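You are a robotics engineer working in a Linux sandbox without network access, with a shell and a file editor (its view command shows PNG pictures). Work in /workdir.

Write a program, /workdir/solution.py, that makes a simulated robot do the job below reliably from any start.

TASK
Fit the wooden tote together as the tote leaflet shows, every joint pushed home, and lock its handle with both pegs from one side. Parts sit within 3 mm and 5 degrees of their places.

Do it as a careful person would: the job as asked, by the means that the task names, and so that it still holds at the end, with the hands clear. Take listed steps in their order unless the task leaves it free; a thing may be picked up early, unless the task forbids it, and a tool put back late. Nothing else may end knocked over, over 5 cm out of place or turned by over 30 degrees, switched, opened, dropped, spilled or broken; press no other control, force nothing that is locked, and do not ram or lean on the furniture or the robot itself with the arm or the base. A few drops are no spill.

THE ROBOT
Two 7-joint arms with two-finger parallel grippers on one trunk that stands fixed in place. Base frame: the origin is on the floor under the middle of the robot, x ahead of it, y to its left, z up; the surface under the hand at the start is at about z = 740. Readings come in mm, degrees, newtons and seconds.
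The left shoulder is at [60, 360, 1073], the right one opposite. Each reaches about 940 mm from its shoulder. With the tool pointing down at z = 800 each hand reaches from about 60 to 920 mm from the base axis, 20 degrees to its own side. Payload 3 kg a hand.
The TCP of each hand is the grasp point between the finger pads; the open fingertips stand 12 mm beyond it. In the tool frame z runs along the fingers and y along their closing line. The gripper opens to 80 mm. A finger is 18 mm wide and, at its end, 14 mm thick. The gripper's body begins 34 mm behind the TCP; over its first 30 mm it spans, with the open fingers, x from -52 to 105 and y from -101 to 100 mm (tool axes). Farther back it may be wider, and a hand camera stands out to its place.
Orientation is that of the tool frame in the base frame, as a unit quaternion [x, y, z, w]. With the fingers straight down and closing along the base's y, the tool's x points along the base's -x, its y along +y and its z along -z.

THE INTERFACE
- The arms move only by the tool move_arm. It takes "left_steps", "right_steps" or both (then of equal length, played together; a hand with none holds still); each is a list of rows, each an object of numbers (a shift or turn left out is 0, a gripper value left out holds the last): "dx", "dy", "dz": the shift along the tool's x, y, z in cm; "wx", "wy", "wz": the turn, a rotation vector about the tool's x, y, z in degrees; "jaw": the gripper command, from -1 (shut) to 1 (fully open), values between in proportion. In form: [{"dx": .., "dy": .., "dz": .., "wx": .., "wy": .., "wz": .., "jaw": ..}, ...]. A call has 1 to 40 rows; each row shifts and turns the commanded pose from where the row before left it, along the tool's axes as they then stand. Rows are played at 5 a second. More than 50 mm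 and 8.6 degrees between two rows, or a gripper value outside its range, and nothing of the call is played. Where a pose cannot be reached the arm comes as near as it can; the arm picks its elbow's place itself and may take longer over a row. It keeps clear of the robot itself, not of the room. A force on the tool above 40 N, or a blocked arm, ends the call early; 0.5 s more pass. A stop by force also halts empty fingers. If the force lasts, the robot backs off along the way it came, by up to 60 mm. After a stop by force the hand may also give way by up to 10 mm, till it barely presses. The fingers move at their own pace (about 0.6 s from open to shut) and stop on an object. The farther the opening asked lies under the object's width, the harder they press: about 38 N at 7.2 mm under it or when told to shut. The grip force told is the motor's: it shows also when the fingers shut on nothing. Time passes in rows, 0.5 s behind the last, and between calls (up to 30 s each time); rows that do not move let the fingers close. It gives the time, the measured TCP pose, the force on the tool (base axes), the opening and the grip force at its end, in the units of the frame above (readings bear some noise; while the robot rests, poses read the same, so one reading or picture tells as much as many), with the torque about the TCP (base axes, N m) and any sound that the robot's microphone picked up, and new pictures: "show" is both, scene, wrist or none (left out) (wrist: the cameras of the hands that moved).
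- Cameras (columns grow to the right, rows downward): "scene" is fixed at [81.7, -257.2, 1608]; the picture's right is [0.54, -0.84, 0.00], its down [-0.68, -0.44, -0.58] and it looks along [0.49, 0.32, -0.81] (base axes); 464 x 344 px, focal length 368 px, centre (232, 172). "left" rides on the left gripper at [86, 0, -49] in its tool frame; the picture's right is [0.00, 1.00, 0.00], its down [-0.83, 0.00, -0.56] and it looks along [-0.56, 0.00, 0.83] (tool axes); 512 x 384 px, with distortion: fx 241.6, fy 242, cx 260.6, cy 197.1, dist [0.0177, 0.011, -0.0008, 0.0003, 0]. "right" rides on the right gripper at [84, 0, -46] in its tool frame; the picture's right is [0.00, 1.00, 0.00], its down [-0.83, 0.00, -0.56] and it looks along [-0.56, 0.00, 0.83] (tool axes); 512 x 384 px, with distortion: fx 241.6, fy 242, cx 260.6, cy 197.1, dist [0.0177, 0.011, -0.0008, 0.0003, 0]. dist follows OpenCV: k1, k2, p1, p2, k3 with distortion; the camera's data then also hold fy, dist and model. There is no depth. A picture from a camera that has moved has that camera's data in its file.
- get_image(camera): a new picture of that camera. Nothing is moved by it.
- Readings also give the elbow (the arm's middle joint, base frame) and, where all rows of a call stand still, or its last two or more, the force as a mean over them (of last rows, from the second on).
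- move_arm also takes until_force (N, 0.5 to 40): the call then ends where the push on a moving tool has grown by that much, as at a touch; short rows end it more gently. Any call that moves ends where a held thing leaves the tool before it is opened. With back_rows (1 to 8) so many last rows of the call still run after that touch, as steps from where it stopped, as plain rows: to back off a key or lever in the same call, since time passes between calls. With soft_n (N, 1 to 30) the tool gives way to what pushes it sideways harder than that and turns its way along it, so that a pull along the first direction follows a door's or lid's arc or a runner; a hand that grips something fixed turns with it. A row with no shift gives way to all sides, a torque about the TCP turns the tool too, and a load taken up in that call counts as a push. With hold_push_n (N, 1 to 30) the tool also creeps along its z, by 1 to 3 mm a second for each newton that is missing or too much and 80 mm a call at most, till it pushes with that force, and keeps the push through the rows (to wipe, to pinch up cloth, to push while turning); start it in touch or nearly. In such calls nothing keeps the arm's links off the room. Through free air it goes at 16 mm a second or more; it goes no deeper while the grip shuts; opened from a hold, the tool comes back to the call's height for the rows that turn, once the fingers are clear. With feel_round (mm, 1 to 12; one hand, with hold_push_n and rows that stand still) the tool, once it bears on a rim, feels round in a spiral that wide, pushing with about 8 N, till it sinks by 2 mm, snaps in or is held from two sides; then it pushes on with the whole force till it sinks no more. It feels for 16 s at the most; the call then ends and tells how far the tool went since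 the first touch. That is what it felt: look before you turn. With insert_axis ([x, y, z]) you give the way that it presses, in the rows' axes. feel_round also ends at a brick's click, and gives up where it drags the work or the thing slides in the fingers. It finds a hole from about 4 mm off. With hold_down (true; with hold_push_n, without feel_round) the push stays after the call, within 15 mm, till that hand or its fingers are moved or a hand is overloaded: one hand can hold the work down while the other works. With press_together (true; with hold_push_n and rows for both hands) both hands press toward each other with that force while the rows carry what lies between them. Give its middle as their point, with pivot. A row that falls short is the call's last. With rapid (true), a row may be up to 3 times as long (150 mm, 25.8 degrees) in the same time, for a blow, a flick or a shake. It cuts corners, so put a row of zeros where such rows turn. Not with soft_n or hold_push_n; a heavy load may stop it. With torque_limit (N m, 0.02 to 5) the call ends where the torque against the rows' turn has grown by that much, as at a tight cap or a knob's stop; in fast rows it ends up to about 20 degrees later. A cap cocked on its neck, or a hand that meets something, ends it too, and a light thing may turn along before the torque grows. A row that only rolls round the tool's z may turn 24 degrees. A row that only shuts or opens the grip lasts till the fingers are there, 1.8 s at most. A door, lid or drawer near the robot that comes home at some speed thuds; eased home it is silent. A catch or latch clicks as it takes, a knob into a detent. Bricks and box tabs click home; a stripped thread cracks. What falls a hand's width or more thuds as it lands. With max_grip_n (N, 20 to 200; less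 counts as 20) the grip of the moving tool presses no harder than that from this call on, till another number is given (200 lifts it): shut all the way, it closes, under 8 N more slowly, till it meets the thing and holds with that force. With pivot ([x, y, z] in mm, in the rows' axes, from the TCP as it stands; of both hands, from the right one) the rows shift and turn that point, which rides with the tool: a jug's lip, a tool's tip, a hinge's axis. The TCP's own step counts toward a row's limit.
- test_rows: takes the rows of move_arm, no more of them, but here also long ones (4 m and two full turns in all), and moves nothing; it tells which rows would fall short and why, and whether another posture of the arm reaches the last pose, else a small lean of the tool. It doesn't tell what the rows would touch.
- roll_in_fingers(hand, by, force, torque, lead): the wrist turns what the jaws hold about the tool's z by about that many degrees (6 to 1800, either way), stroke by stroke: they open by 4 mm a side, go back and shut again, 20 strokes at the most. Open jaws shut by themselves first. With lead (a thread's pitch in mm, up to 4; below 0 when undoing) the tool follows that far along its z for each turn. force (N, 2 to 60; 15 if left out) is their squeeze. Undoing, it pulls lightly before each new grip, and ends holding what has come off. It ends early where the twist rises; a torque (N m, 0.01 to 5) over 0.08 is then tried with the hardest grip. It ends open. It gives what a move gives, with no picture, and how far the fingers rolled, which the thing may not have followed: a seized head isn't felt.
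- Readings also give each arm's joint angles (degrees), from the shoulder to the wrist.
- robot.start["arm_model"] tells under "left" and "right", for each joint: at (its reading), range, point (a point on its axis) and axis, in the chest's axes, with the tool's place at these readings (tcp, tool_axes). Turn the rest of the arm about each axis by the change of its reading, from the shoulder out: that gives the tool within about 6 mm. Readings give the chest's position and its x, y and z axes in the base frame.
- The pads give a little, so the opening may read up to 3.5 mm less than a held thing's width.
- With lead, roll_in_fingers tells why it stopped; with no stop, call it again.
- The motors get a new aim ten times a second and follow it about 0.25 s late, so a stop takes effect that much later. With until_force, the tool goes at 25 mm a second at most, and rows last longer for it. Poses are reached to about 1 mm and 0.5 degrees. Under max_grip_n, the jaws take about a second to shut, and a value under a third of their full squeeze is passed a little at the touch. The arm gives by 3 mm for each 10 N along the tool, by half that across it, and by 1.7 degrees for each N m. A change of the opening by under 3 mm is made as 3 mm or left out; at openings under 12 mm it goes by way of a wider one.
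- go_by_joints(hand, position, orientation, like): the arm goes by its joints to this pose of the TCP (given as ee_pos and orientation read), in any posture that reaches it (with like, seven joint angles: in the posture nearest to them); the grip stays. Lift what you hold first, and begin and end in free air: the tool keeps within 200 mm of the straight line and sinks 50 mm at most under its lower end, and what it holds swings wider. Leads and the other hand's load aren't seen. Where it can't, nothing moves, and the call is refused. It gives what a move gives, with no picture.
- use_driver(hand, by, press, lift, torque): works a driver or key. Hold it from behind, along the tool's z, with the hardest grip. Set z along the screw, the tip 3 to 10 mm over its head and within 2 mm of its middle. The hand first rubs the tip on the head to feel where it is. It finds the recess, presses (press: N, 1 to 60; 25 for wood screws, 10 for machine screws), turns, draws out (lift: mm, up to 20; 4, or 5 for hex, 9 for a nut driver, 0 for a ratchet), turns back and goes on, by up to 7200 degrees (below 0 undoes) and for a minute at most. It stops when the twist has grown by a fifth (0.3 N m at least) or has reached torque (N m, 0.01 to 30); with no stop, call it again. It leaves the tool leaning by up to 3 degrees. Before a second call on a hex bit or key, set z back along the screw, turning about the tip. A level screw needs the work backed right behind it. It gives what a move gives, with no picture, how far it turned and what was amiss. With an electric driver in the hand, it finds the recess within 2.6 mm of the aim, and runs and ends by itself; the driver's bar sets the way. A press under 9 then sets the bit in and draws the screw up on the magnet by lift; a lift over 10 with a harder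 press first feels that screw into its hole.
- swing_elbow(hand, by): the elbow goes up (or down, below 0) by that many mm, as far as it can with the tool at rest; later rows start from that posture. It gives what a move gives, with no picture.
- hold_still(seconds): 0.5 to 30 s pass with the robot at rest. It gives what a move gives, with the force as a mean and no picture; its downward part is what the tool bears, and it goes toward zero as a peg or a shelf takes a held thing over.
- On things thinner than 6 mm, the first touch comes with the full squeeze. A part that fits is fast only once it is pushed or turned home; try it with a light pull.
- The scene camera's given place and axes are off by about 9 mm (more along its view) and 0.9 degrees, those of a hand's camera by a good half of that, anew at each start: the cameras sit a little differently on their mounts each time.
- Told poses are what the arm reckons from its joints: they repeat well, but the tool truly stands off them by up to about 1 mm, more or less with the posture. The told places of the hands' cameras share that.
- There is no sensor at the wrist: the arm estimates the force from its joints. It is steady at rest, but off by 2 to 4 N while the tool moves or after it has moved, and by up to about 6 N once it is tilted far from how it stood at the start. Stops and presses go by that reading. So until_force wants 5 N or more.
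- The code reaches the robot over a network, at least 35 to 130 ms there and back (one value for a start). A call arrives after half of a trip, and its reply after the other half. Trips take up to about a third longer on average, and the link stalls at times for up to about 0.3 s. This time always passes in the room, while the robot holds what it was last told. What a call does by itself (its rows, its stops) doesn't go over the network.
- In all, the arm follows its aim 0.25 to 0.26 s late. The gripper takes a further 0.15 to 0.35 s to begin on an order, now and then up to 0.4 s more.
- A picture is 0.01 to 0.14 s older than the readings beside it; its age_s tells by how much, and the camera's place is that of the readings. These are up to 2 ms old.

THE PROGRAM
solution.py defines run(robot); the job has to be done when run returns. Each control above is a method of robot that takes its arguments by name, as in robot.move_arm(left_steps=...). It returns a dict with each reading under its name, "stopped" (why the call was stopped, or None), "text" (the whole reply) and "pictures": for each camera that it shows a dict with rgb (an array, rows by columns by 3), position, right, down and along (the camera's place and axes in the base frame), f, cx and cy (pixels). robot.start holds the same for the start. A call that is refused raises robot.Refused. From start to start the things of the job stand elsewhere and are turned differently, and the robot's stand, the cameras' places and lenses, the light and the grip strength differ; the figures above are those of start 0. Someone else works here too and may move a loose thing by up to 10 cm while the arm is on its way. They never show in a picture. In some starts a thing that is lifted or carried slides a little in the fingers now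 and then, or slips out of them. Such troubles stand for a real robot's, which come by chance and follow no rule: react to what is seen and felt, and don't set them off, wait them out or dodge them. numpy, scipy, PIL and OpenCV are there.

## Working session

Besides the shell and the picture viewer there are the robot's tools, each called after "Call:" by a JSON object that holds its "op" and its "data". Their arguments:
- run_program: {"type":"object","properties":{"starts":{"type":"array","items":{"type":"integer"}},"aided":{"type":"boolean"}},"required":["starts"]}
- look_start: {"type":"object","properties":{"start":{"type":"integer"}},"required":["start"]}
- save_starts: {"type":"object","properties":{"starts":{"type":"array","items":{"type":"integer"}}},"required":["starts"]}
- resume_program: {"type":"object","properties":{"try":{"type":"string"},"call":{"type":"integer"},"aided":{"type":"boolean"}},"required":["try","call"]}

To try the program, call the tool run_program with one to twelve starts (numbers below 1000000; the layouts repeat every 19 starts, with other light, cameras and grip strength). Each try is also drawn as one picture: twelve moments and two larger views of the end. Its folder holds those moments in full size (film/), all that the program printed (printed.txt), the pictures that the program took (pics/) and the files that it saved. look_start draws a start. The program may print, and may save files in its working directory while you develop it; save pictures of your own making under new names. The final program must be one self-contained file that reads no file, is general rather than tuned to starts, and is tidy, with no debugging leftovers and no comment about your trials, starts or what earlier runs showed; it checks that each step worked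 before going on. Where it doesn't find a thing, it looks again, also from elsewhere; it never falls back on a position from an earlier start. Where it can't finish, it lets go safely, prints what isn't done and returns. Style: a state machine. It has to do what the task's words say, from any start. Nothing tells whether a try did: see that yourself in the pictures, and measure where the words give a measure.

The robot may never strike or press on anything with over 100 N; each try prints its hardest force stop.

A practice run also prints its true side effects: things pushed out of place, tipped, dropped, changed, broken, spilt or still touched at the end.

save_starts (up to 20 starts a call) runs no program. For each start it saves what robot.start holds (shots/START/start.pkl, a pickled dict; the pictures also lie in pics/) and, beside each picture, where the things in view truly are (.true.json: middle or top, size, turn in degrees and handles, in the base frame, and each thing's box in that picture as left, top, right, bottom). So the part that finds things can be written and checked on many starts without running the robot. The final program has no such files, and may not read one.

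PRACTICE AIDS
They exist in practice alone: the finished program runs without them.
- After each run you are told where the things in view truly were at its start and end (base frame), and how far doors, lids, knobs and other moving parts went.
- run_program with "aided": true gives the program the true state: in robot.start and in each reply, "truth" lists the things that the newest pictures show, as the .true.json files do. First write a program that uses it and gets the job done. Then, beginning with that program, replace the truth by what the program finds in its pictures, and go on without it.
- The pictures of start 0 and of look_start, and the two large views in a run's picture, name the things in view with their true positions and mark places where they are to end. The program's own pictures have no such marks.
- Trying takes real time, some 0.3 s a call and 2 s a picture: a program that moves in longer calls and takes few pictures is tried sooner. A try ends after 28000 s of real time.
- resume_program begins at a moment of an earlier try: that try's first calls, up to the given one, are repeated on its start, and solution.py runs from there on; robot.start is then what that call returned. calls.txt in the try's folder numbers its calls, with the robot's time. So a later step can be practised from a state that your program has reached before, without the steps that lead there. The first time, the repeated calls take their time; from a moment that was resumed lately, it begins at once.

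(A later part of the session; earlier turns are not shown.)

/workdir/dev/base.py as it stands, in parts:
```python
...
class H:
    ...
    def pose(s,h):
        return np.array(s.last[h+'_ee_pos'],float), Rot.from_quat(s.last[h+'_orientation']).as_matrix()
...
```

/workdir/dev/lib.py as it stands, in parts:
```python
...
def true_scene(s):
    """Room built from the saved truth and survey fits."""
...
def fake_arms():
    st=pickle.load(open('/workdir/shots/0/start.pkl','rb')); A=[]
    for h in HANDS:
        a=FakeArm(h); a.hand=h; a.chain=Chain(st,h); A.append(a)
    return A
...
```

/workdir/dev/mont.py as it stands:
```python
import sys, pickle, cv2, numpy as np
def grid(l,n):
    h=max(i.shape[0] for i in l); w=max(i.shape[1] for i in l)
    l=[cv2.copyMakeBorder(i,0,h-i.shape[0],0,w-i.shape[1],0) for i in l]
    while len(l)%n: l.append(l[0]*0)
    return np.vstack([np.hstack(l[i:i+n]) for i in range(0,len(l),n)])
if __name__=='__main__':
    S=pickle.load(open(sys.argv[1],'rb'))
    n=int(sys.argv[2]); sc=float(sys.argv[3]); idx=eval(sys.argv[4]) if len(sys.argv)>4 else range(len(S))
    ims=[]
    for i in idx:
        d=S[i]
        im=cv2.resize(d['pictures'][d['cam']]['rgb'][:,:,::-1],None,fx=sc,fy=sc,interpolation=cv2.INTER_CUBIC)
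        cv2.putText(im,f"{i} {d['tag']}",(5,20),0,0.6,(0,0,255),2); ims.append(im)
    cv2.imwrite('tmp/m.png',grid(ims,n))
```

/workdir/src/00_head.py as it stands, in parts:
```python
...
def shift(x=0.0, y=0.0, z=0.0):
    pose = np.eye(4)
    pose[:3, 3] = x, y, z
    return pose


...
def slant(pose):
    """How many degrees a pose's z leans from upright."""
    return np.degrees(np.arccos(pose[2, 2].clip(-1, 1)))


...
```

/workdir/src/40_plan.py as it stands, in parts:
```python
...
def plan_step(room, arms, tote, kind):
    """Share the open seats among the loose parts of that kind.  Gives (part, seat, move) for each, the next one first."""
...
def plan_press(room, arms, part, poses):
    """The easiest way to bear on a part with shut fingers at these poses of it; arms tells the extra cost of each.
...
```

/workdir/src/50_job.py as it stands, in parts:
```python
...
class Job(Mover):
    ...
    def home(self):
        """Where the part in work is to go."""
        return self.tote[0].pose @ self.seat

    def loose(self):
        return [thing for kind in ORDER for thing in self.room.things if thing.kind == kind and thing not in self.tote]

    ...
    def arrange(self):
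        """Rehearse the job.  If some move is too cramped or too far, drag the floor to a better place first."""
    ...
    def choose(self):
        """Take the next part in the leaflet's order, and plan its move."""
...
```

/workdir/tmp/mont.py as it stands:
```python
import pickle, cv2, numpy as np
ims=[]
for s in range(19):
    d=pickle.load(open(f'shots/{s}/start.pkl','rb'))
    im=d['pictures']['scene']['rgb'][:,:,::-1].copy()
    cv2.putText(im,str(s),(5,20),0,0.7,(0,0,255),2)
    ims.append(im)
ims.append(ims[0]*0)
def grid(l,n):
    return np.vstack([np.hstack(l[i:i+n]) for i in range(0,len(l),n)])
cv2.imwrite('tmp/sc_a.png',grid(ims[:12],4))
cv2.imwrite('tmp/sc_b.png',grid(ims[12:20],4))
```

```bash
cd /workdir; ls runs | tail -30; ls runs/042_start52 runs/042_start52/film; cat dev/lib.py dev/t23.py dev/t7.py dev/brief.py; cat dev/x_choose.py
```

```text
034_start19
034_start22
034_start23
034_start24
034_start25
034_start26
034_start27
034_start28
034_start29
034_start30
034_start31
034_start32
035_start30
036_start25
037_start27
038_start25
039_start41
039_start42
039_start43
039_start44
039_start46
039_start47
039_start48
039_start51
040_start42
041_start42
042_start52
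042_start53
042_start55
042_start58
runs/042_start52:
calls.txt
film
film.png
log.txt
pics
printed.txt
snap.pkl
solution.py
views.pkl

runs/042_start52/film:
00_0s.png
01_24s.png
02_74s.png
03_108s.png
04_135s.png
05_169s.png
06_211s.png
07_262s.png
08_322s.png
09_441s.png
10_547s.png
11_654s.png
import glob, pickle, sys, time
exec(''.join(open(f).read() for f in sorted(glob.glob('/workdir/src/*.py'))))
from mont import grid
np.set_printoptions(precision=2,suppress=True,linewidth=200)
_A=np.radians(34.23)
M0=np.eye(4); M0[:3,:3]=np.array([[0,1,0],[-np.cos(_A),0,-np.sin(_A)],[-np.sin(_A),0,np.cos(_A)]]).T; M0[:3,3]=86,0,-49.3
class FakeArm:
    def __init__(s,name): s.name=name; s.mount=M0.copy(); s.told_mount=M0.copy(); s.pose=np.eye(4); s.load=None
def oldviews(path,arms):
    out=[]
    for d in pickle.load(open(path,'rb')):
        if 'tcp' not in d: out.append(None); continue
        p=d['pictures'][d['cam']]; u,_,vt=np.linalg.svd(np.array([p['right'],p['down'],p['along']]).T)
        T=np.eye(4); T[:3,:3]=u@vt@M0[:3,:3].T; T[:3,3]=d['tcp'][0]
        gap=d['last'][d['cam']+'_finger_gap'] if 'last' in d else 80
        v=View(arms[d['cam']],p,T,gap); v.d=d; out.append(v)
    return out
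def draw(view,things,k=2,others=None,label=None):
    im=cv2.resize(view.rgb[:,:,::-1],None,fx=k,fy=k,interpolation=cv2.INTER_CUBIC)
    tones=view.tones
    for t in things:
        P,W=visible_edges(view,t,list(things)+list(others or []))
        if not len(P): continue
        T=t.place(view); uv=view.project(apply(T,P))[0]; al=view.project(apply(T,P+W))[0]-uv
        off,c=find_edges(tones,uv,unit(al)[:,::-1]*(-1,1),2)
        for p,o,cc in zip(uv,off,c):
            col=(0,255,0) if abs(o)<0.6 and cc>3 else ((255,255,0) if cc<=3 else (255,0,255))
            cv2.circle(im,tuple((((p+.5)*k-.5)*16).astype(int)),14 if k>1 else 8,col,-1,cv2.LINE_AA,4)
    if label: cv2.putText(im,label,(5,18),0,0.55,(0,0,255),2)
    return im
def rect(v,T,w,h,k=6,plane='xz',gain=1.0):
    from v0 import ticks
    a,b=np.meshgrid(np.arange(-w*k,w*k+1)/k,np.arange(h[1]*k,h[0]*k-1,-1)/k)
    P=np.zeros((a.size,3)); P[:,'xyz'.index(plane[0])]=a.ravel(); P[:,'xyz'.index(plane[1])]=b.ravel()
    uv=v.pixels(apply(inv(v.camera)@T,P)).reshape(*a.shape,2).astype(np.float32)
    return ticks(cv2.remap(v.rgb[:,:,::-1].copy(),uv[...,0],uv[...,1],cv2.INTER_CUBIC),w,h,k,gain)
def at(x,y,z,yaw): return shift(x,y,z)@turn(Z,yaw)
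def show(T): return f"{T[:3,3].round(2)} yaw {heading(T):.2f} tilt {np.degrees(T[2,:2]).round(2)}"

def load(path):
    D=pickle.load(open(path+'/views.pkl','rb')); arms={}; V=[]
    for d in D:
        if d['hand'] not in arms:
            a=arms[d['hand']]=FakeArm(d['hand']); a.hand=d['hand']; a.told_mount=d['told']; a.mount=d['told'].copy()
        if d['picture']['rgb'].ndim<3: d['picture']['rgb']=cv2.imdecode(d['picture']['rgb'],1)
        v=View(arms[d['hand']],d['picture'],d['tool'],d['gap']); v.d=d; V.append(v)
    return V,arms
def sheet(V,n=4,k=1.0,path='/workdir/tmp/m.png'):
    ims=[]
    for i,v in enumerate(V):
        im=cv2.resize(v.rgb[:,:,::-1],None,fx=k,fy=k,interpolation=cv2.INTER_AREA if k<1 else cv2.INTER_CUBIC); cv2.putText(im,str(i),(5,18),0,.6,(0,0,255),2); ims.append(im)
    cv2.imwrite(path,grid(ims,n))
def ortho(V,z=740,xs=(250,1200),ys=(-600,950),res=2.5):
    gx,gy=np.meshgrid(np.arange(xs[1],xs[0],-res),np.arange(ys[1],ys[0],-res),indexing='ij')
    P=np.c_[gx.ravel(),gy.ravel(),np.full(gx.size,z)]
    out=np.zeros((gx.size,3),np.uint8); best=np.full(gx.size,-1.)
    for v in V:
        uv,ok=v.project(P); q=unit(v.camera[:3,3]-P)[:,2]*ok
        m=ok&(q>best); best[m]=q[m]; i=uv[m].round().astype(int); out[m]=v.rgb[i[:,1],i[:,0],::-1]
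    im=out.reshape(*gx.shape,3).copy()
    for x in range(300,1200,100): cv2.putText(im,str(x),(0,int((xs[1]-x)/res)+4),0,.35,(0,255,255),1); cv2.line(im,(28,int((xs[1]-x)/res)),(im.shape[1],int((xs[1]-x)/res)),(0,160,160),1) if x%200==0 else 0
    for y in range(-400,1000,200): cv2.putText(im,str(y),(int((ys[1]-y)/res)-10,im.shape[0]-4),0,.35,(0,255,255),1); cv2.line(im,(int((ys[1]-y)/res),0),(int((ys[1]-y)/res),im.shape[0]-15),(0,160,160),1)
    return im
import json
def truth(s):
    out={}
    for f in glob.glob(f'/workdir/shots/{s%19}/pics/*.true.json'):
        for t in json.load(open(f))['things']: out[(t['name'],tuple(t['centre']))]=t
    return list(out.values())
def true_scene(s):
    """Room built from the saved truth and survey fits."""
    T=truth(s); th=[]; g=lambda n:[t for t in T if t['name']==n]
    for n,k,z in (('tote floor','floor',758),('tote end','end',760),('tote side','side',760),('tote divider','divider',760),('tote lid','lid',746),('tote handle','handle',755)):
        for t in g(n): th.append(Thing(k,at(*t['centre'][:2],z,t['yaw']+(90 if k=='lid' else 0))))
    for t in g('locking peg'): th.append(Thing('peg',at(*t['centre'][:2],760,t['yaw']-90)@shift(-24)))
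    of=lambda k:[t for t in th if t.kind==k]
    d=max(of('divider'),key=lambda t:t.pose[1,3]); th.append(Thing('long stand',d.pose@shift(0,27,-20)))
    d=of('side'); T0=d[0].pose.copy(); T0[:3,3]=(d[0].pose[:3,3]+d[1].pose[:3,3])/2; th.append(Thing('short stand',T0@shift(z=-20)))
    d=of('peg'); T0=d[0].pose.copy(); T0[:3,3]=(d[0].pose[:3,3]+d[1].pose[:3,3])/2; th.append(Thing('peg rest',T0@shift(27,0,-20)))
    w=max((t['centre'] for t in g('wing nut')),key=lambda c:c[1])
    r=Room(th); r.wall,r.leaflet=w[1]+1030,w[0]+288
    r.bare=cKDTree(np.stack(np.meshgrid(np.arange(340,r.leaflet,4),np.arange(-300,r.wall,4)),-1).reshape(-1,2)); return r
def fake_arms():
    st=pickle.load(open('/workdir/shots/0/start.pkl','rb')); A=[]
    for h in HANDS:
        a=FakeArm(h); a.hand=h; a.chain=Chain(st,h); A.append(a)
    return A
def log(*a): print(*a)
def told(b): return f"m {b.match:.2f}/{b.count} {(untwist(inv(b.first)@b.frame)*[1,1,1,57,57,57]).round(1)}"
def check(t): return ''
from lib import *
A=fake_arms()
for s in map(int,sys.argv[1:]):
    r=true_scene(s); t0=time.time()
    c=rehearse(r,A,np.zeros(3),ORDER); print(s,np.round(list(c.values()),1),f'{time.time()-t0:.0f}s',flush=True)
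    if s==14:
        h=[t for t in r.things if t.kind=='handle'][0]
        for w in drag_ways(r,A,h):
            p=plan_press(r,dict.fromkeys(A,0),h,[shift(*w)@h.pose,h.pose]); print(w,p[0],p[1].hand,show(h.pose@p[2]))
from lib import *
def pic(run,i,k=2):
    V,A=load('/workdir/runs/'+run); v=V[i]; v.arm.mount=v.d['mount']; T=[Thing(k_,p) for k_,p in v.d['things']]
    return draw(v,T,k,label=f'{run} {i}')
if __name__=='__main__': cv2.imwrite('../tmp/m.png',grid([pic(a.split(':')[0],int(a.split(':')[1]),float(sys.argv[2])) for a in sys.argv[3:]],int(sys.argv[1])))
import sys,re,glob
for d in sorted(glob.glob(f'/workdir/runs/{sys.argv[1]}*')):
    print('#',d.split('/')[-1]); pat=sys.argv[2] if len(sys.argv)>2 else 'choose |Trouble|Error|STOP|SOUND|END|NOT'
    for l in open(d+'/log.txt'):
        if re.search(pat,l) and not l.startswith('== choose'): print(l.rstrip()[:170])
def experiment(J,st): J.run(J.choose)
```

View /workdir/start0/pics/000_scene.png

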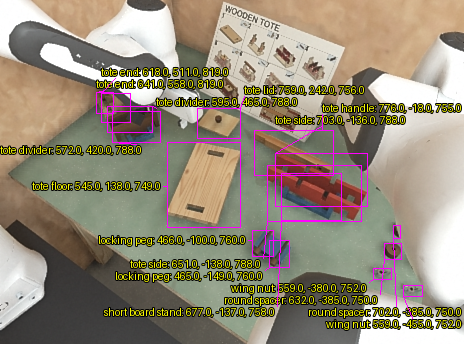

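```bash
cd /workdir/dev; cat > t24.py <<'E'
from lib import *
A=fake_arms()
def plan(s):
    r=true_scene(s); t0=time.time()
    J=object.__new__(Job); J.room=r; J.arms=A; J.tote=r.things[:1]; J.drags=0
    out=[]
    globals()['log']=lambda *a:None
    while J.arrange()==J.drag:
        out.append(f'drag {J.way[:2].round()}'); J.drags+=1; J.part.pose=shift(*J.way)@J.part.pose
    out.append(f'({time.time()-t0:.0f}s)')
    while J.loose():
        try: st=J.choose()
        except Trouble as e: out.append('TROUBLE '+str(e)); break
        if st==J.drag:
            p=plan_press(r,dict.fromkeys(A,0),J.part,[shift(*J.way)@J.part.pose,J.part.pose])
            out.append(f'DRAG {J.part.kind} {J.way[:2].round()} {p[1].hand} {p[0]:.1f} slant {180-slant(J.part.pose@p[2]):.0f}'); J.part.pose=shift(*J.way)@J.part.pose; continue
        c=plan_step(r,A,J.tote,J.part.kind)[0][2][0]
        if c>6 or J.part.kind=='peg': out.append(f'{J.part.kind} {J.arm.hand[0]} {c:.1f} {J.arm.grip.name[1:]}')
        J.part.pose=J.home(); J.tote.append(J.part)
    print(s,' | '.join(out),flush=True)
for s in map(int,sys.argv[1:]): plan(s)
E
(OMP_NUM_THREADS=1 python t24.py 0 1 2 3 4 5 6 7 8 9 > ../tmp/a.txt 2>&1 &  OMP_NUM_THREADS=1 python t24.py 10 11 12 13 14 15 16 17 18 > ../tmp/b.txt 2>&1; wait); cat ../tmp/a.txt ../tmp/b.txt
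```

```text
rehearsal {'end': 0.3, 'side': 1.5, 'divider': 6.8, 'lid': 0.2, 'handle': 1.9, 'peg': 8.1}
choose end left 0.0 ((0, 0, 113), -90, 0, 0, 0) 0
choose end left 0.3 ((0, 0, 113), 90, -15, 0, 0) 0
choose side right 1.5 ((0, 0, 42), 180, 0, 0, 0) 0
choose side right 1.0 ((0, 0, 42), 180, 0, 0, 0) 0
choose divider left 6.7 ((30, 0, 49), 0, 40, 0, 0) 14
choose divider left 5.0 ((26, 0, 49), 0, 45, 0, 0) 10
choose lid left 0.2 ((0, 0, 22), 330, 15, 0, 0) 0
choose handle right 1.9 ((0, 0, 7), 0, 0, 18, 0) 0
choose peg right 7.4 ((-13.5, 0, 0), 180, 0, 0, 0) 0
choose peg left 7.5 ((-15.166666666666666, 0, 0), 180, 15, 0, 0) 0
0 (6s) | divider l 6.7 (0, 40, 0, 0) | peg r 7.4 (180, 0, 0, 0) | peg l 7.5 (180, 15, 0, 0)
rehearsal {'end': 0.3, 'side': 1.5, 'divider': 7.2, 'lid': 0.0, 'handle': 7.2, 'peg': 100.0}
rehearsal {'end': 0.3, 'side': 1.5, 'divider': 7.2, 'lid': 0.0, 'handle': 7.2, 'peg': 7.4}
choose end left 0.0 ((0, 0, 113), -90, 0, 0, 0) 0
choose end left 0.3 ((0, 0, 113), 90, -15, 0, 0) 0
choose side left 1.5 ((0, 0, 42), 0, 0, 0, 0) 0
choose side right 1.0 ((0, 0, 42), 180, 0, 0, 0) 0
choose divider left 7.2 ((62, 0, 49), 0, 10, 0, 0) 23
choose divider left 4.9 ((26, 0, 49), 0, 45, 0, 0) 10
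choose lid left 0.0 ((0, 0, 22), 135, 0, 0, 0) 0
choose handle right 7.2 ((-70, 0, 7), 0, 0, 14, 10) 0
choose peg right 5.6 ((-13.5, 0, 0), 180, 0, 0, 0) 0
choose peg left 5.6 ((-13.5, 0, 0), 180, 0, 0, 0) 0
1 drag [13. 22.] | (79s) | divider l 7.2 (0, 10, 0, 0) | handle r 7.2 (0, 0, 14, 10) | peg r 5.6 (180, 0, 0, 0) | peg l 5.6 (180, 0, 0, 0)
rehearsal {'end': 0.8, 'side': 1.5, 'divider': 7.2, 'lid': 0.0, 'handle': 1.5, 'peg': 100.0}
rehearsal {'end': 0.3, 'side': 1.5, 'divider': 7.2, 'lid': 0.0, 'handle': 1.4, 'peg': 8.3}
choose end left 0.0 ((0, 0, 113), -90, 0, 0, 0) 0
choose end left 0.3 ((0, 0, 113), 90, -15, 0, 0) 0
choose side right 1.5 ((0, 0, 42), 180, 0, 0, 0) 0
choose side right 1.0 ((0, 0, 42), 180, 0, 0, 0) 0
choose divider left 7.2 ((62, 0, 49), 0, 10, 0, 0) 23
choose divider left 5.1 ((26, 0, 49), 0, 45, 0, 0) 10
choose lid left 0.0 ((0, 0, 22), 225, 0, 0, 0) 0
choose handle left 1.4 ((0, 0, 7), 0, 0, 0, 0) 0
choose peg right 5.7 ((-13.5, 0, 0), 180, 0, 0, 0) 0
choose peg left 7.5 ((-15.166666666666666, 0, 0), 180, 15, 0, 0) 0
2 drag [40.  0.] | (19s) | divider l 7.2 (0, 10, 0, 0) | peg r 5.7 (180, 0, 0, 0) | peg l 7.5 (180, 15, 0, 0)
rehearsal {'end': 0.6, 'side': 1.8, 'divider': 7.0, 'lid': 0.0, 'handle': 3.7, 'peg': 5.1}
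choose end left 0.0 ((0, 0, 113), -90, 0, 0, 0) 0
choose end left 0.6 ((0, 0, 113), 90, -15, 0, 0) 0
choose side right 1.5 ((0, 0, 42), 180, 0, 0, 0) 0
choose side left 1.3 ((-16, 0, 42), 0, 0, 0, 0) 0
choose divider left 7.0 ((62, 0, 49), 0, 10, 0, 0) 23
choose divider left 6.8 ((62, 0, 49), 0, 10, 0, 0) 23
choose lid left 0.0 ((0, 0, 22), 135, 0, 0, 0) 0
choose handle right 3.7 ((0, 0, 7), 180, 0, 14, 10) 0
choose peg right 5.0 ((-13.5, 0, 0), 180, 0, 0, 0) 0
choose peg left 3.8 ((-13.5, 0, 0), 180, 0, 0, 0) 0
3 (6s) | divider l 7.0 (0, 10, 0, 0) | divider l 6.8 (0, 10, 0, 0) | peg r 5.0 (180, 0, 0, 0) | peg l 3.8 (180, 0, 0, 0)
rehearsal {'end': 0.1, 'side': 1.5, 'divider': 7.1, 'lid': 0.0, 'handle': 8.1, 'peg': 6.1}
choose end left 0.0 ((0, 0, 113), -90, 0, 0, 0) 0
choose end left 0.1 ((0, 0, 113), 90, 0, 0, 0) 0
choose side right 1.5 ((0, 0, 42), 180, 0, 0, 0) 0
choose side right 1.0 ((0, 0, 42), 180, 0, 0, 0) 0
choose divider left 7.0 ((30, 0, 49), 0, 40, 0, 0) 14
choose divider left 5.1 ((26, 0, 49), 0, 45, 0, 0) 10
choose lid left 0.0 ((0, 0, 22), 135, 0, 0, 0) 0
choose handle left 8.1 ((-70, 0, 7), 180, 20, 14, 10) 0
choose peg left 4.8 ((-13.5, 0, 0), 180, 0, 0, 0) 0
choose peg right 4.9 ((-13.5, 0, 0), 180, 0, 0, 0) 0
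4 (6s) | divider l 7.0 (0, 40, 0, 0) | handle l 8.1 (180, 20, 14, 10) | peg l 4.8 (180, 0, 0, 0) | peg r 4.9 (180, 0, 0, 0)
rehearsal {'end': 1.9, 'side': 1.5, 'divider': 6.8, 'lid': 0.0, 'handle': 6.0, 'peg': 8.7}
choose end left 0.0 ((0, 0, 113), 90, 0, 0, 0) 0
choose end left 1.1 ((0, 0, 113), 90, -30, 0, 0) 0
choose side left 1.4 ((0, 0, 42), 0, 0, 0, 0) 0
choose side right 1.1 ((0, 0, 42), 180, 0, 0, 0) 0
choose divider left 6.8 ((30, 0, 49), 0, 40, 0, 0) 14
choose divider left 5.0 ((26, 0, 49), 0, 45, 0, 0) 10
choose lid left 0.0 ((0, 0, 22), 45, 0, 0, 0) 0
choose handle right 6.0 ((-35, 0, 7), 0, 0, 14, 10) 0
choose peg right 6.4 ((-13.5, 0, 0), 180, 0, 0, 0) 0
choose peg left 8.4 ((-15.166666666666666, 0, 0), 180, 15, 0, 0) 0
5 (5s) | divider l 6.8 (0, 40, 0, 0) | handle r 6.0 (0, 0, 14, 10) | peg r 6.4 (180, 0, 0, 0) | peg l 8.4 (180, 15, 0, 0)
rehearsal {'end': 0.0, 'side': 1.5, 'divider': 7.1, 'lid': 0.0, 'handle': 5.2, 'peg': 4.9}
choose end left 0.0 ((0, 0, 113), -90, 0, 0, 0) 0
choose end left 0.0 ((0, 0, 113), -90, 0, 0, 0) 0
choose side right 1.5 ((0, 0, 42), 180, 0, 0, 0) 0
choose side right 1.0 ((0, 0, 42), 180, 0, 0, 0) 0
choose divider left 6.9 ((30, 0, 49), 0, 40, 0, 0) 14
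choose divider left 5.1 ((26, 0, 49), 0, 45, 0, 0) 10
choose lid left 0.0 ((0, 0, 22), 225, 0, 0, 0) 0
choose handle right 5.2 ((0, 0, 7), 0, 20, -14, -10) 0
choose peg left 4.4 ((-13.5, 0, 0), 180, 0, 0, 0) 0
choose peg right 4.0 ((-13.5, 0, 0), 180, 0, 0, 0) 0
6 (6s) | divider l 6.9 (0, 40, 0, 0) | peg l 4.4 (180, 0, 0, 0) | peg r 4.0 (180, 0, 0, 0)
rehearsal {'end': 0.3, 'side': 1.4, 'divider': 7.1, 'lid': 0.0, 'handle': 3.3, 'peg': 5.7}
choose end left 0.0 ((0, 0, 113), -90, 0, 0, 0) 0
choose end left 0.3 ((0, 0, 113), 90, -15, 0, 0) 0
choose side right 1.4 ((0, 0, 42), 0, 0, 0, 0) 0
choose side right 1.0 ((0, 0, 42), 0, 0, 0, 0) 0
choose divider left 7.0 ((30, 0, 49), 0, 40, 0, 0) 14
choose divider left 5.1 ((26, 0, 49), 0, 45, 0, 0) 10
choose lid left 0.0 ((0, 0, 22), 45, 0, 0, 0) 0
choose handle right 3.3 ((0, 0, 7), 180, 0, 6, 10) 0
choose peg right 5.5 ((-13.5, 0, 0), 180, 0, 0, 0) 0
choose peg left 4.4 ((-13.5, 0, 0), 180, 0, 0, 0) 0
7 (5s) | divider l 7.0 (0, 40, 0, 0) | peg r 5.5 (180, 0, 0, 0) | peg l 4.4 (180, 0, 0, 0)
rehearsal {'end': 0.5, 'side': 1.5, 'divider': 9.2, 'lid': 0.0, 'handle': 3.5, 'peg': 8.6}
choose end left 0.0 ((0, 0, 113), -90, 0, 0, 0) 0
choose end left 0.5 ((0, 0, 113), 90, -15, 0, 0) 0
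choose side right 1.5 ((0, 0, 42), 180, 0, 0, 0) 0
choose side right 1.0 ((0, 0, 42), 180, 0, 0, 0) 0
choose divider left 6.9 ((30, 0, 49), 0, 40, 0, 0) 14
choose divider left 7.4 ((-30, 0, 49), 180, 40, 0, 0) 14
choose lid left 0.0 ((0, 0, 22), 225, 0, 0, 0) 0
choose handle right 3.5 ((0, 0, 7), 0, 20, -6, -10) 0
choose peg right 5.3 ((-13.5, 0, 0), 180, 0, 0, 0) 0
choose peg left 7.2 ((-13.5, 0, 0), 180, 0, 0, 0) 0
8 (7s) | divider l 6.9 (0, 40, 0, 0) | divider l 7.4 (180, 40, 0, 0) | peg r 5.3 (180, 0, 0, 0) | peg l 7.2 (180, 0, 0, 0)
rehearsal {'end': 0.2, 'side': 1.5, 'divider': 7.0, 'lid': 0.0, 'handle': 2.6, 'peg': 100.0}
rehearsal {'end': 0.7, 'side': 1.5, 'divider': 7.1, 'lid': 0.0, 'handle': 2.6, 'peg': 9.9}
choose end left 0.0 ((0, 0, 113), -90, 0, 0, 0) 0
choose end left 0.7 ((0, 0, 113), -90, -15, 0, 0) 0
choose side right 1.5 ((0, 0, 42), 180, 0, 0, 0) 0
choose side right 1.0 ((0, 0, 42), 180, 0, 0, 0) 0
choose divider left 7.0 ((30, 0, 49), 0, 40, 0, 0) 14
choose divider left 5.3 ((30, 0, 49), 0, 40, 0, 0) 14
choose lid left 0.0 ((0, 0, 22), 225, 0, 0, 0) 0
choose handle right 2.6 ((0, 0, 7), 0, 0, 6, 10) 0
choose peg right 5.9 ((-13.5, 0, 0), 180, 0, 0, 0) 0
choose peg right 9.4 ((-16.833333333333332, 0, 0), 180, 30, 0, 0) 0
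9 drag [-30.  52.] | (97s) | divider l 7.0 (0, 40, 0, 0) | peg r 5.9 (180, 0, 0, 0) | peg r 9.4 (180, 30, 0, 0)
rehearsal {'end': 0.2, 'side': 1.5, 'divider': 9.4, 'lid': 0.0, 'handle': 0.0, 'peg': 10.6}
choose end left 0.0 ((0, 0, 113), -90, 0, 0, 0) 0
choose end left 0.2 ((0, 0, 113), 90, 15, 0, 0) 0
choose side right 1.5 ((0, 0, 42), 180, 0, 0, 0) 0
choose side right 1.0 ((0, 0, 42), 180, 0, 0, 0) 0
choose divider left 7.0 ((30, 0, 49), 0, 40, 0, 0) 14
choose divider left 7.7 ((-30, 0, 49), 180, 40, 0, 0) 14
choose lid left 0.0 ((0, 0, 22), 225, 0, 0, 0) 0
choose handle left 0.0 ((0, 0, 7), 0, 0, 0, 0) 0
choose peg right 5.8 ((-13.5, 0, 0), 180, 0, 0, 0) 0
choose peg left 10.2 ((-15.166666666666666, 0, 0), 180, 15, 0, 0) 0
10 (40s) | divider l 7.0 (0, 40, 0, 0) | divider l 7.7 (180, 40, 0, 0) | peg r 5.8 (180, 0, 0, 0) | peg l 10.2 (180, 15, 0, 0)
rehearsal {'end': 2.1, 'side': 1.5, 'divider': 7.0, 'lid': 0.5, 'handle': 0.0, 'peg': 4.6}
choose end left 0.0 ((0, 0, 113), -90, 0, 0, 0) 0
choose end left 0.3 ((0, 0, 113), -90, 15, 0, 0) 0
choose side right 1.5 ((0, 0, 42), 180, 0, 0, 0) 0
choose side right 1.0 ((0, 0, 42), 180, 0, 0, 0) 0
choose divider left 6.9 ((36, 0, 49), 0, 35, 0, 0) 23
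choose divider left 6.7 ((30, 0, 49), 0, 40, 0, 0) 14
choose lid left 0.5 ((0, 0, 22), 330, 15, 0, 0) 0
choose handle right 0.0 ((0, 0, 7), 180, 0, 0, 0) 0
choose peg right 4.6 ((-13.5, 0, 0), 180, 0, 0, 0) 0
choose peg left 3.8 ((-13.5, 0, 0), 180, 0, 0, 0) 0
11 (5s) | divider l 6.9 (0, 35, 0, 0) | divider l 6.7 (0, 40, 0, 0) | peg r 4.6 (180, 0, 0, 0) | peg l 3.8 (180, 0, 0, 0)
rehearsal {'end': 0.3, 'side': 1.6, 'divider': 7.0, 'lid': 0.0, 'handle': 4.9, 'peg': 6.5}
choose end left 0.0 ((0, 0, 113), 90, 0, 0, 0) 0
choose end left 0.3 ((0, 0, 113), -90, 0, 0, 0) 0
choose side right 1.6 ((0, 0, 42), 180, 0, 0, 0) 0
choose side right 1.0 ((0, 0, 42), 180, 0, 0, 0) 0
choose divider left 6.9 ((30, 0, 49), 0, 40, 0, 0) 14
choose divider left 5.0 ((26, 0, 49), 0, 45, 0, 0) 10
choose lid left 0.0 ((0, 0, 22), 225, 0, 0, 0) 0
choose handle left 4.9 ((70, 0, 7), 180, 0, -18, 0) 0
choose peg left 5.0 ((-13.5, 0, 0), 180, 0, 0, 0) 0
choose peg right 5.7 ((-13.5, 0, 0), 180, 0, 0, 0) 0
12 (5s) | divider l 6.9 (0, 40, 0, 0) | peg l 5.0 (180, 0, 0, 0) | peg r 5.7 (180, 0, 0, 0)
rehearsal {'end': 0.7, 'side': 1.4, 'divider': 7.0, 'lid': 0.0, 'handle': 3.7, 'peg': 100.0}
rehearsal {'end': 0.7, 'side': 1.8, 'divider': 7.0, 'lid': 0.0, 'handle': 4.1, 'peg': 8.1}
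choose end left 0.0 ((0, 0, 113), -90, 0, 0, 0) 0
choose end left 0.3 ((0, 0, 113), -90, 15, 0, 0) 0
choose side right 1.4 ((0, 0, 42), 180, 0, 0, 0) 0
choose side left 1.4 ((-16, 0, 42), 0, 0, 0, 0) 0
choose divider left 7.0 ((62, 0, 49), 0, 10, 0, 0) 23
choose divider left 6.8 ((62, 0, 49), 0, 10, 0, 0) 23
choose lid left 0.0 ((0, 0, 22), 225, 0, 0, 0) 0
choose handle right 4.1 ((0, 0, 7), 180, 0, 14, 10) 0
choose peg right 6.1 ((-13.5, 0, 0), 180, 0, 0, 0) 0
choose peg left 7.6 ((-15.166666666666666, 0, 0), 180, 15, 0, 0) 0
13 drag [ 0. 90.] | (85s) | divider l 7.0 (0, 10, 0, 0) | divider l 6.8 (0, 10, 0, 0) | peg r 6.1 (180, 0, 0, 0) | peg l 7.6 (180, 15, 0, 0)
rehearsal {'end': 0.0, 'side': 1.5, 'divider': 7.2, 'lid': 0.0, 'handle': 100.0, 'peg': 8.1}
choose end left 0.0 ((0, 0, 113), -90, 0, 0, 0) 0
choose end left 0.0 ((0, 0, 113), -90, 0, 0, 0) 0
choose side right 1.5 ((0, 0, 42), 180, 0, 0, 0) 0
choose side right 1.0 ((0, 0, 42), 180, 0, 0, 0) 0
choose divider left 7.1 ((62, 0, 49), 0, 10, 0, 0) 23
choose divider left 5.3 ((26, 0, 49), 0, 45, 0, 0) 10
choose lid left 0.0 ((0, 0, 22), 135, 0, 0, 0) 0
choose handle right 5.2 ((0, 0, 7), 0, 20, -14, -10) 0
choose peg right 7.2 ((-13.5, 0, 0), 180, 0, 0, 0) 0
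choose peg left 5.0 ((-13.5, 0, 0), 180, 0, 10, 0) 0
14 (16s) | divider l 7.1 (0, 10, 0, 0) | DRAG handle [-22.  12.] right 2.4 slant 15 | peg r 7.2 (180, 0, 0, 0) | peg l 5.0 (180, 0, 10, 0)
rehearsal {'end': 0.0, 'side': 100.0, 'divider': 7.1, 'lid': 100.0, 'handle': 0.0, 'peg': 5.6}
rehearsal {'end': 0.0, 'side': 7.8, 'divider': 8.7, 'lid': 0.8, 'handle': 3.7, 'peg': 4.8}
choose end left 0.0 ((0, 0, 113), -90, 0, 0, 0) 0
choose end left 0.0 ((0, 0, 113), 90, 0, 0, 0) 0
choose side right 1.5 ((0, 0, 42), 180, 0, 0, 0) 0
choose side right 7.3 ((16, 0, 42), 180, 0, 0, 0) 0
choose divider left 7.1 ((62, 0, 49), 0, 10, 0, 0) 23
choose divider left 7.4 ((-36, 0, 49), 180, 35, 0, 0) 23
choose lid left 0.8 ((0, 0, 22), 315, 0, 0, 0) 0
choose handle left 3.7 ((70, 0, 7), 0, 20, 0, 0) 0
choose peg right 4.7 ((-13.5, 0, 0), 180, 0, 0, 0) 0
choose peg left 3.7 ((-13.5, 0, 0), 180, 0, 0, 0) 0
15 drag [-52. -30.] | (115s) | side r 7.3 (180, 0, 0, 0) | divider l 7.1 (0, 10, 0, 0) | divider l 7.4 (180, 35, 0, 0) | peg r 4.7 (180, 0, 0, 0) | peg l 3.7 (180, 0, 0, 0)
rehearsal {'end': 0.2, 'side': 2.3, 'divider': 7.1, 'lid': 0.1, 'handle': 3.0, 'peg': 13.4}
rehearsal {'end': 0.2, 'side': 2.3, 'divider': 7.1, 'lid': 0.0, 'handle': 2.9, 'peg': 8.6}
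choose end left 0.0 ((0, 0, 113), 90, 0, 0, 0) 0
choose end left 0.2 ((0, 0, 113), -90, 15, 0, 0) 0
choose side right 1.5 ((0, 0, 42), 180, 0, 0, 0) 0
choose side left 1.8 ((-16, 0, 42), 0, 0, 0, 0) 0
choose divider left 7.1 ((36, 0, 49), 0, 35, 0, 0) 23
choose divider left 6.1 ((36, 0, 49), 0, 35, 0, 0) 23
choose lid left 0.0 ((0, 0, 22), 225, 0, 0, 0) 0
choose handle left 2.9 ((0, 0, 7), 180, 20, 18, 0) 0
choose peg left 8.5 ((-13.5, 0, 0), 180, 0, 0, 0) 0
choose peg left 8.1 ((-13.5, 0, 0), 180, 0, 0, 0) 0
16 drag [-25.   0.] | (76s) | divider l 7.1 (0, 35, 0, 0) | divider l 6.1 (0, 35, 0, 0) | peg l 8.5 (180, 0, 0, 0) | peg l 8.1 (180, 0, 0, 0)
rehearsal {'end': 0.0, 'side': 1.5, 'divider': 7.0, 'lid': 0.0, 'handle': 4.4, 'peg': 100.0}
rehearsal {'end': 0.0, 'side': 1.5, 'divider': 8.9, 'lid': 0.0, 'handle': 4.5, 'peg': 5.3}
choose end left 0.0 ((0, 0, 113), -90, 0, 0, 0) 0
choose end left 0.0 ((0, 0, 113), -90, 0, 0, 0) 0
choose side right 1.5 ((0, 0, 42), 180, 0, 0, 0) 0
choose side right 1.0 ((0, 0, 42), 180, 0, 0, 0) 0
choose divider left 6.6 ((30, 0, 49), 0, 40, 0, 0) 14
choose divider left 7.4 ((-26, 0, 49), 180, 45, 0, 0) 10
choose lid left 0.0 ((0, 0, 22), 135, 0, 0, 0) 0
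choose handle right 4.5 ((-70, 0, 7), 180, 0, 10, 0) 0
choose peg right 4.9 ((-13.5, 0, 0), 180, 0, 0, 0) 0
choose peg left 4.2 ((-13.5, 0, 0), 180, 0, 0, 0) 0
17 drag [22. 12.] | (59s) | divider l 6.6 (0, 40, 0, 0) | divider l 7.4 (180, 45, 0, 0) | peg r 4.9 (180, 0, 0, 0) | peg l 4.2 (180, 0, 0, 0)
rehearsal {'end': 0.0, 'side': 1.5, 'divider': 7.0, 'lid': 0.1, 'handle': 3.3, 'peg': 9.9}
choose end left 0.0 ((0, 0, 113), 90, 0, 0, 0) 0
choose end left 0.0 ((0, 0, 113), -90, 0, 0, 0) 0
choose side right 1.5 ((0, 0, 42), 180, 0, 0, 0) 0
choose side left 1.0 ((0, 0, 42), 0, 0, 0, 0) 0
choose divider left 7.0 ((30, 0, 49), 0, 40, 0, 0) 14
choose divider left 5.1 ((26, 0, 49), 0, 45, 0, 0) 10
choose lid left 0.1 ((0, 0, 22), 225, 0, 0, 0) 0
choose handle right 3.3 ((35, 0, 7), 180, 0, 6, 10) 0
choose peg right 7.8 ((-13.5, 0, 0), 180, 0, 0, 0) 0
choose peg left 9.1 ((-13.5, 0, 0), 180, 0, 0, 0) 0
18 (5s) | divider l 7.0 (0, 40, 0, 0) | peg r 7.8 (180, 0, 0, 0) | peg l 9.1 (180, 0, 0, 0)
```

```bash
cd /workdir; grep -n -B3 -A22 'choose divider' runs/034_start30/log.txt | cut -c1-170 | head -50; echo; cut -c1-170 runs/035_start30/log.txt | head -30; grep -h 'stand m' runs/04[0-2]*/log.txt runs/039*/log.txt | awk '{print $3}' | cut -d/ -f1 | sort | tr '\n' ' '
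```

```text
117-== release t=231.8 real=265
118-  seated 34 m 0.92/234 [ 0.9 -1.1 -2.4 -0.   0.4  0.2] m 0.80/490 [ 0.2  0.4 -1.3 -0.7 -0.2  0.3] true-est [0.9 1.8 1. ]
119-== choose t=236.1 real=270
120:choose divider left 7.0 ((36, 0, 49), 0, 35, 0, 0) 23
121-== fetch t=236.1 real=271
122-  see divider 35 m 1.00/147 [-0.1  0.1  0.1  0.3  0.  -0.1] true-est [-0.   0.7  0.5]
123-  see divider 36 m 0.99/275 [-0.   0.1 -0.   0.1  0.1 -0. ] true-est [-0.   0.7  0.5]
124-  gap 11.8 [ 1.3 -0.8  1.4]
125-    STOP left stopped in row 4 (left hand): the held thing left the tool; the commanded pose is now the measured one
126-Trouble: the divider stuck as it was lifted
127-== recover t=257.1 real=288
128-LOST divider [686.1 358.2 848.6] yaw -153.67 tilt [33.15  0.62] from [654.08 342.35 759.43] yaw 25.95 tilt [-0.02  0.07]
129-REFIT 37 m 0.70/421 [12.5  0.5 -0.8  0.3 -0.9  0.1] true-est [ 0.2  0.1 -0.6]
130-== choose t=288.5 real=311
131:choose divider left 6.9 ((36, 0, 49), 0, 35, 0, 0) 23
132-== fetch t=288.5 real=313
133-  see divider 43 m 1.00/147 [-0.   0.3 -0.   0.5 -0.  -0.1] true-est [0.  0.6 0.7]
134-  see divider 44 m 0.98/260 [-0.1  0.2 -0.1  0.1  0.1  0. ] true-est [0.1 0.5 0.8]
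135-  gap 11.8 [ 1.7 -0.4  1.6]
136-    STOP left stopped in row 4 (left hand): the held thing left the tool; the commanded pose is now the measured one
137-Trouble: the divider stuck as it was lifted
138-== recover t=308.4 real=328
139-LOST divider [708.4 313.8 848.2] yaw -153.52 tilt [32.78  0.47] from [675.96 297.39 759.37] yaw 25.95 tilt [-0.02  0.07]
140-REFIT 45 m 0.74/598 [ 4.4 -0.4 -0.5 -0.2 -0.3  0.7] true-est [9.  5.1 1.2]
141-== choose t=341.9 real=351
142:choose divider left 7.0 ((-62, 0, 49), 180, 10, 0, 0) 23
143-== fetch t=341.9 real=352
144-  see divider 51 m 1.00/72 [ 2.1  0.7  0.  -0.  -0.1  0.1] true-est [-1.4 -0.4 -0.6]
145-  see divider 52 m 0.90/135 [ 0.1  0.   0.   0.  -0.2  0. ] true-est [-1.4 -0.4 -0.7]
146-  gap 11.8 [-0.5  1.4 -0.6]
147-  in hand 53 m 1.00/47 [-1.7 -0.2  5.4 -0.1  4.8  0. ] 11.8
148-== bring t=364.1 real=370
149-== align t=371.2 real=381
150-  in hand 54 m 0.69/47 [-5.3 -0.5  1.  -0.4  5.7  1.9] 14.4
151-  tote m 0.22/407 [-0.3 -0.6 -1.1  0.1 -0.2  0.6] true-est [-13.1  12.6   1.1]
152-Trouble: the tote is not where it was
153-== recover t=372.1 real=383
154-== bring t=374.4 real=387
155-    STOP left stopped in row 3 (left hand): the force on the tool passed its limit at 42 N (the readings are from after the stop); the commanded pose is now the mea
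156-Trouble: the hand was stopped as it came down
157-== recover t=378.0 real=393
158-== bring t=380.1 real=396
159-    STOP left stopped in row 3 (left hand): the force on the tool passed its limit at 40 N (the readings are from after the stop); the commanded pose is now the mea
160-Trouble: the hand was stopped as it came down
161-== recover t=382.2 real=399
162-== bring t=384.3 real=403
163-    STOP left stopped in row 3 (left hand): the force on the tool passed its limit at 40 N (the readings are from after the stop); the commanded pose is now the mea
164-Trouble: the hand was stopped as it came down

[-4.6 54.5  1.3 72.1 11.2 86.5 18.5] [686.5 357.9 808.3] yaw -153.71 tilt [32.98  0.61]
0 [686.2 358.  814.3] yaw -153.71 tilt [32.99  0.62] 11.8 [ 1.   0.9 -1.6] [-4.6 53.9  1.3 72.5 11.1 86.9 18.6] [([654.0, 343.0, 794.0], 0), ([676.0, 298.0, 788.0], 0), (
1 [687.  357.5 820. ] yaw -153.68 tilt [32.97  0.65] 11.8 [ 0.2 -0.4 -0.4] [-4.6 53.4  1.3 72.3 11.2 87.5 18.8] [([655.0, 342.0, 800.0], 0), ([676.0, 298.0, 788.0], 0), (
2 [687.  357.6 825.8] yaw -153.67 tilt [32.97  0.66] 11.8 [ 0.6  0.2 -1. ] [-4.6 52.9  1.3 72.5 11.2 87.9 18.9] [([654.0, 342.0, 806.0], 0), ([676.0, 298.0, 788.0], 0), (
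3 [686.9 357.3 832. ] yaw -153.68 tilt [32.96  0.64] 11.8 [ 1.2 -0.4 -1. ] [-4.6 52.3  1.3 72.6 11.2 88.3 18.9] [([654.0, 342.0, 812.0], 0), ([676.0, 298.0, 788.0], 0), (
    STOP left stopped in row 1 (left hand): the held thing left the tool; the commanded pose is now the measured one
4 [686.8 357.5 838.1] yaw -153.69 tilt [32.99  0.63] 0.0 [ 1.5 -0.8 -0.3] [-4.6 51.7  1.3 72.6 11.2 88.8 19. ] [([659.0, 345.0, 788.0], 0), ([676.0, 298.0, 788.0], 0), ([
5 [686.6 357.5 843.9] yaw -153.67 tilt [33.    0.65] 0.0 [ 0.9 -0.3 -0.7] [-4.7 51.2  1.4 72.7 11.2 89.3 19.1] [([659.0, 345.0, 788.0], 0), ([676.0, 298.0, 788.0], 0), ([
6 [686.6 357.6 849.9] yaw -153.69 tilt [33.    0.63] 0.0 [ 0.7 -0.3 -1. ] [-4.7 50.6  1.4 72.8 11.2 89.8 19.2] [([659.0, 345.0, 788.0], 0), ([676.0, 298.0, 788.0], 0), ([
7 [686.5 357.3 855.9] yaw -153.68 tilt [32.99  0.64] 0.0 [ 0.8 -1.1  0.1] [-4.7 50.1  1.4 72.8 11.2 90.3 19.3] [([659.0, 345.0, 788.0], 0), ([676.0, 298.0, 788.0], 0), ([
END 268.7
0.34 0.35 0.53 0.68 0.75 0.76 0.77 0.81 0.81 0.82 0.82 0.82 0.82 0.83 0.83 0.85 0.85 0.85 0.85 0.85 0.86 0.88 0.92 0.92 0.92 0.92 0.93 0.93 0.96 0.97 0.99 stand stand stand stand stand stand stand stand stand stand stand stand stand stand stand stand stand stand stand stand stand stand stand stand stand stand stand stand stand stand stand stand stand stand stand stand stand stand stand stand stand stand stand stand stand stand stand stand stand stand stand stand stand stand stand stand stand stand 
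```

View /workdir/runs/034_start30/film.png

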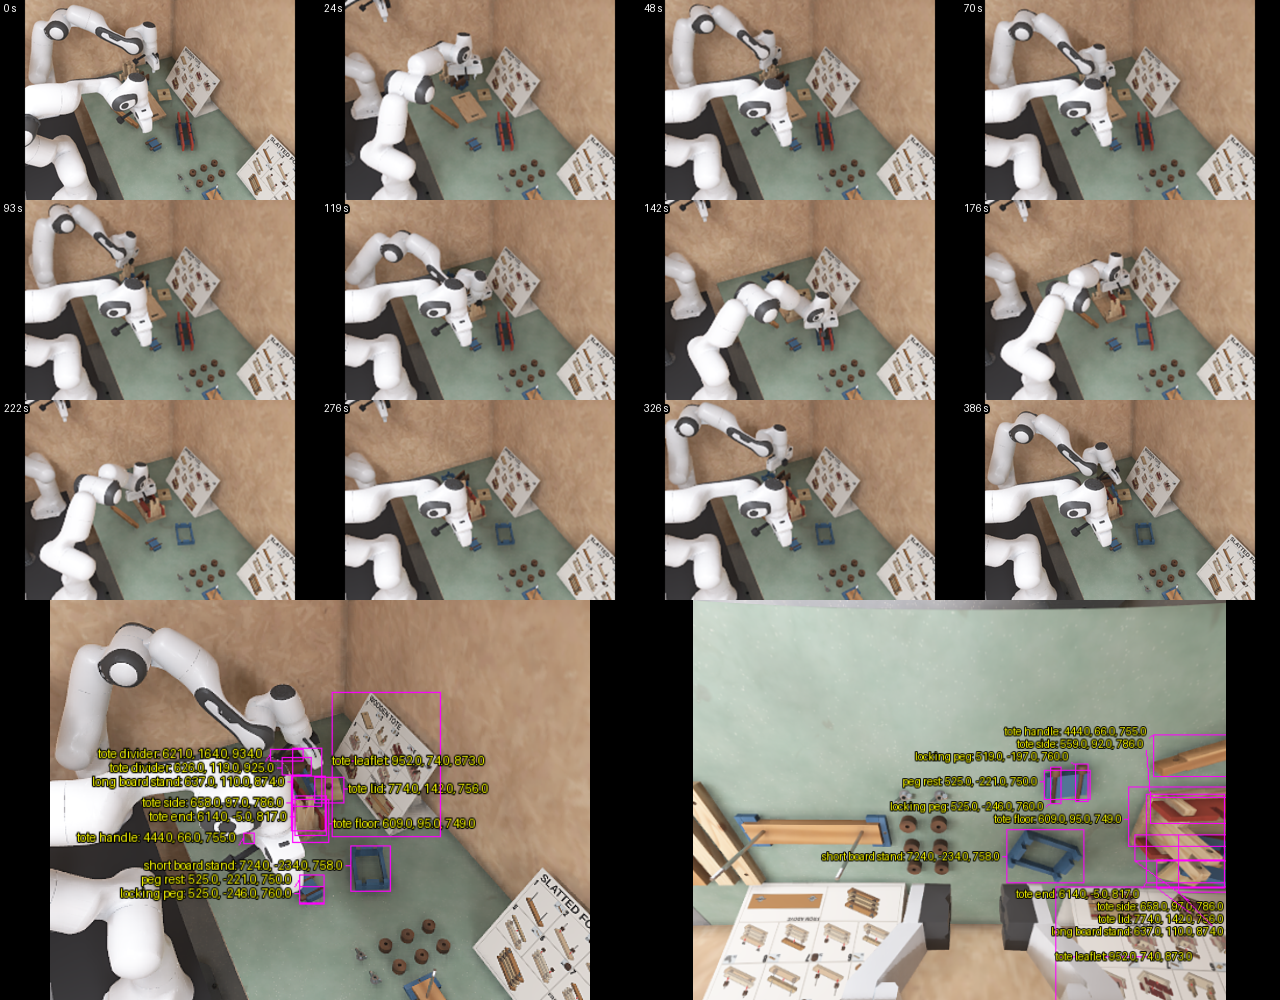

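```bash
cd /workdir; for f in runs/04[0-2]*/log.txt runs/039*/log.txt; do awk -v f=$f '/^choose/{k=$2} /^  stand m/{split($3,a,"/"); if (a[1]<0.78) print f,k,$0}' $f; done | cut -c1-140; grep -h "LOST" runs/0[34]*/log.txt | cut -c1-150; grep -c . /dev/null; for f in runs/0[34]*/log.txt; do grep -l "left the tool" $f; done | wc -l
```

```text
runs/042_start52/log.txt side   stand m 0.75/12 [-2.9 -1.1 -0.1  0.   0.   0.1]
runs/042_start53/log.txt side   stand m 0.53/15 [ 0.6 -1.4  0.  -0.  -0.   0.1]
runs/042_start55/log.txt side   stand m 0.68/22 [-0.4 -0.6  0.1  0.   0.   0.2]
runs/042_start55/log.txt peg   stand m 0.34/129 [-0.4 -1.  -0.   0.  -0.  -2.3]
runs/042_start58/log.txt divider   stand m 0.77/359 [-0.2  0.1 -0.3 -0.  -0.  -0.1]
runs/042_start58/log.txt peg   stand m 0.76/104 [ 0.3  1.2 -0.4 -0.  -0.1 -0.6]
runs/042_start58/log.txt peg   stand m 0.35/101 [ 2.2  2.4 -0.  -0.  -0.   3.2]
LOST divider [686.1 358.2 848.6] yaw -153.67 tilt [33.15  0.62] from [654.08 342.35 759.43] yaw 25.95 tilt [-0.02  0.07]
LOST divider [708.4 313.8 848.2] yaw -153.52 tilt [32.78  0.47] from [675.96 297.39 759.37] yaw 25.95 tilt [-0.02  0.07]
LOST divider [743.6 405.9 974.4] yaw -169.44 tilt [15.15  0.14] from [683.35 394.59 760.06] yaw 10.50 tilt [-0.03  0.05]
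LOST divider [609.  352.6 849. ] yaw -178.41 tilt [40.63  1.43] from [582.59 350.88 760.24] yaw 0.23 tilt [0.05 0.04]
LOST divider [639.3 406.9 848.4] yaw 159.79 tilt [36.69 -1.02] from [612.96 416.34 759.82] yaw -19.26 tilt [0.05 0.06]
LOST peg [390.8 230.4 955.6] yaw -87.57 tilt [ 0.   -0.16] from [492.   -34.62 760.11] yaw -19.53 tilt [ 0. -0.]
LOST lid [761.1 212.6 803.7] yaw 31.80 tilt [0. 0.] from [760.73 212.13 746.7 ] yaw -13.28 tilt [0.05 0.03]
0
5
```

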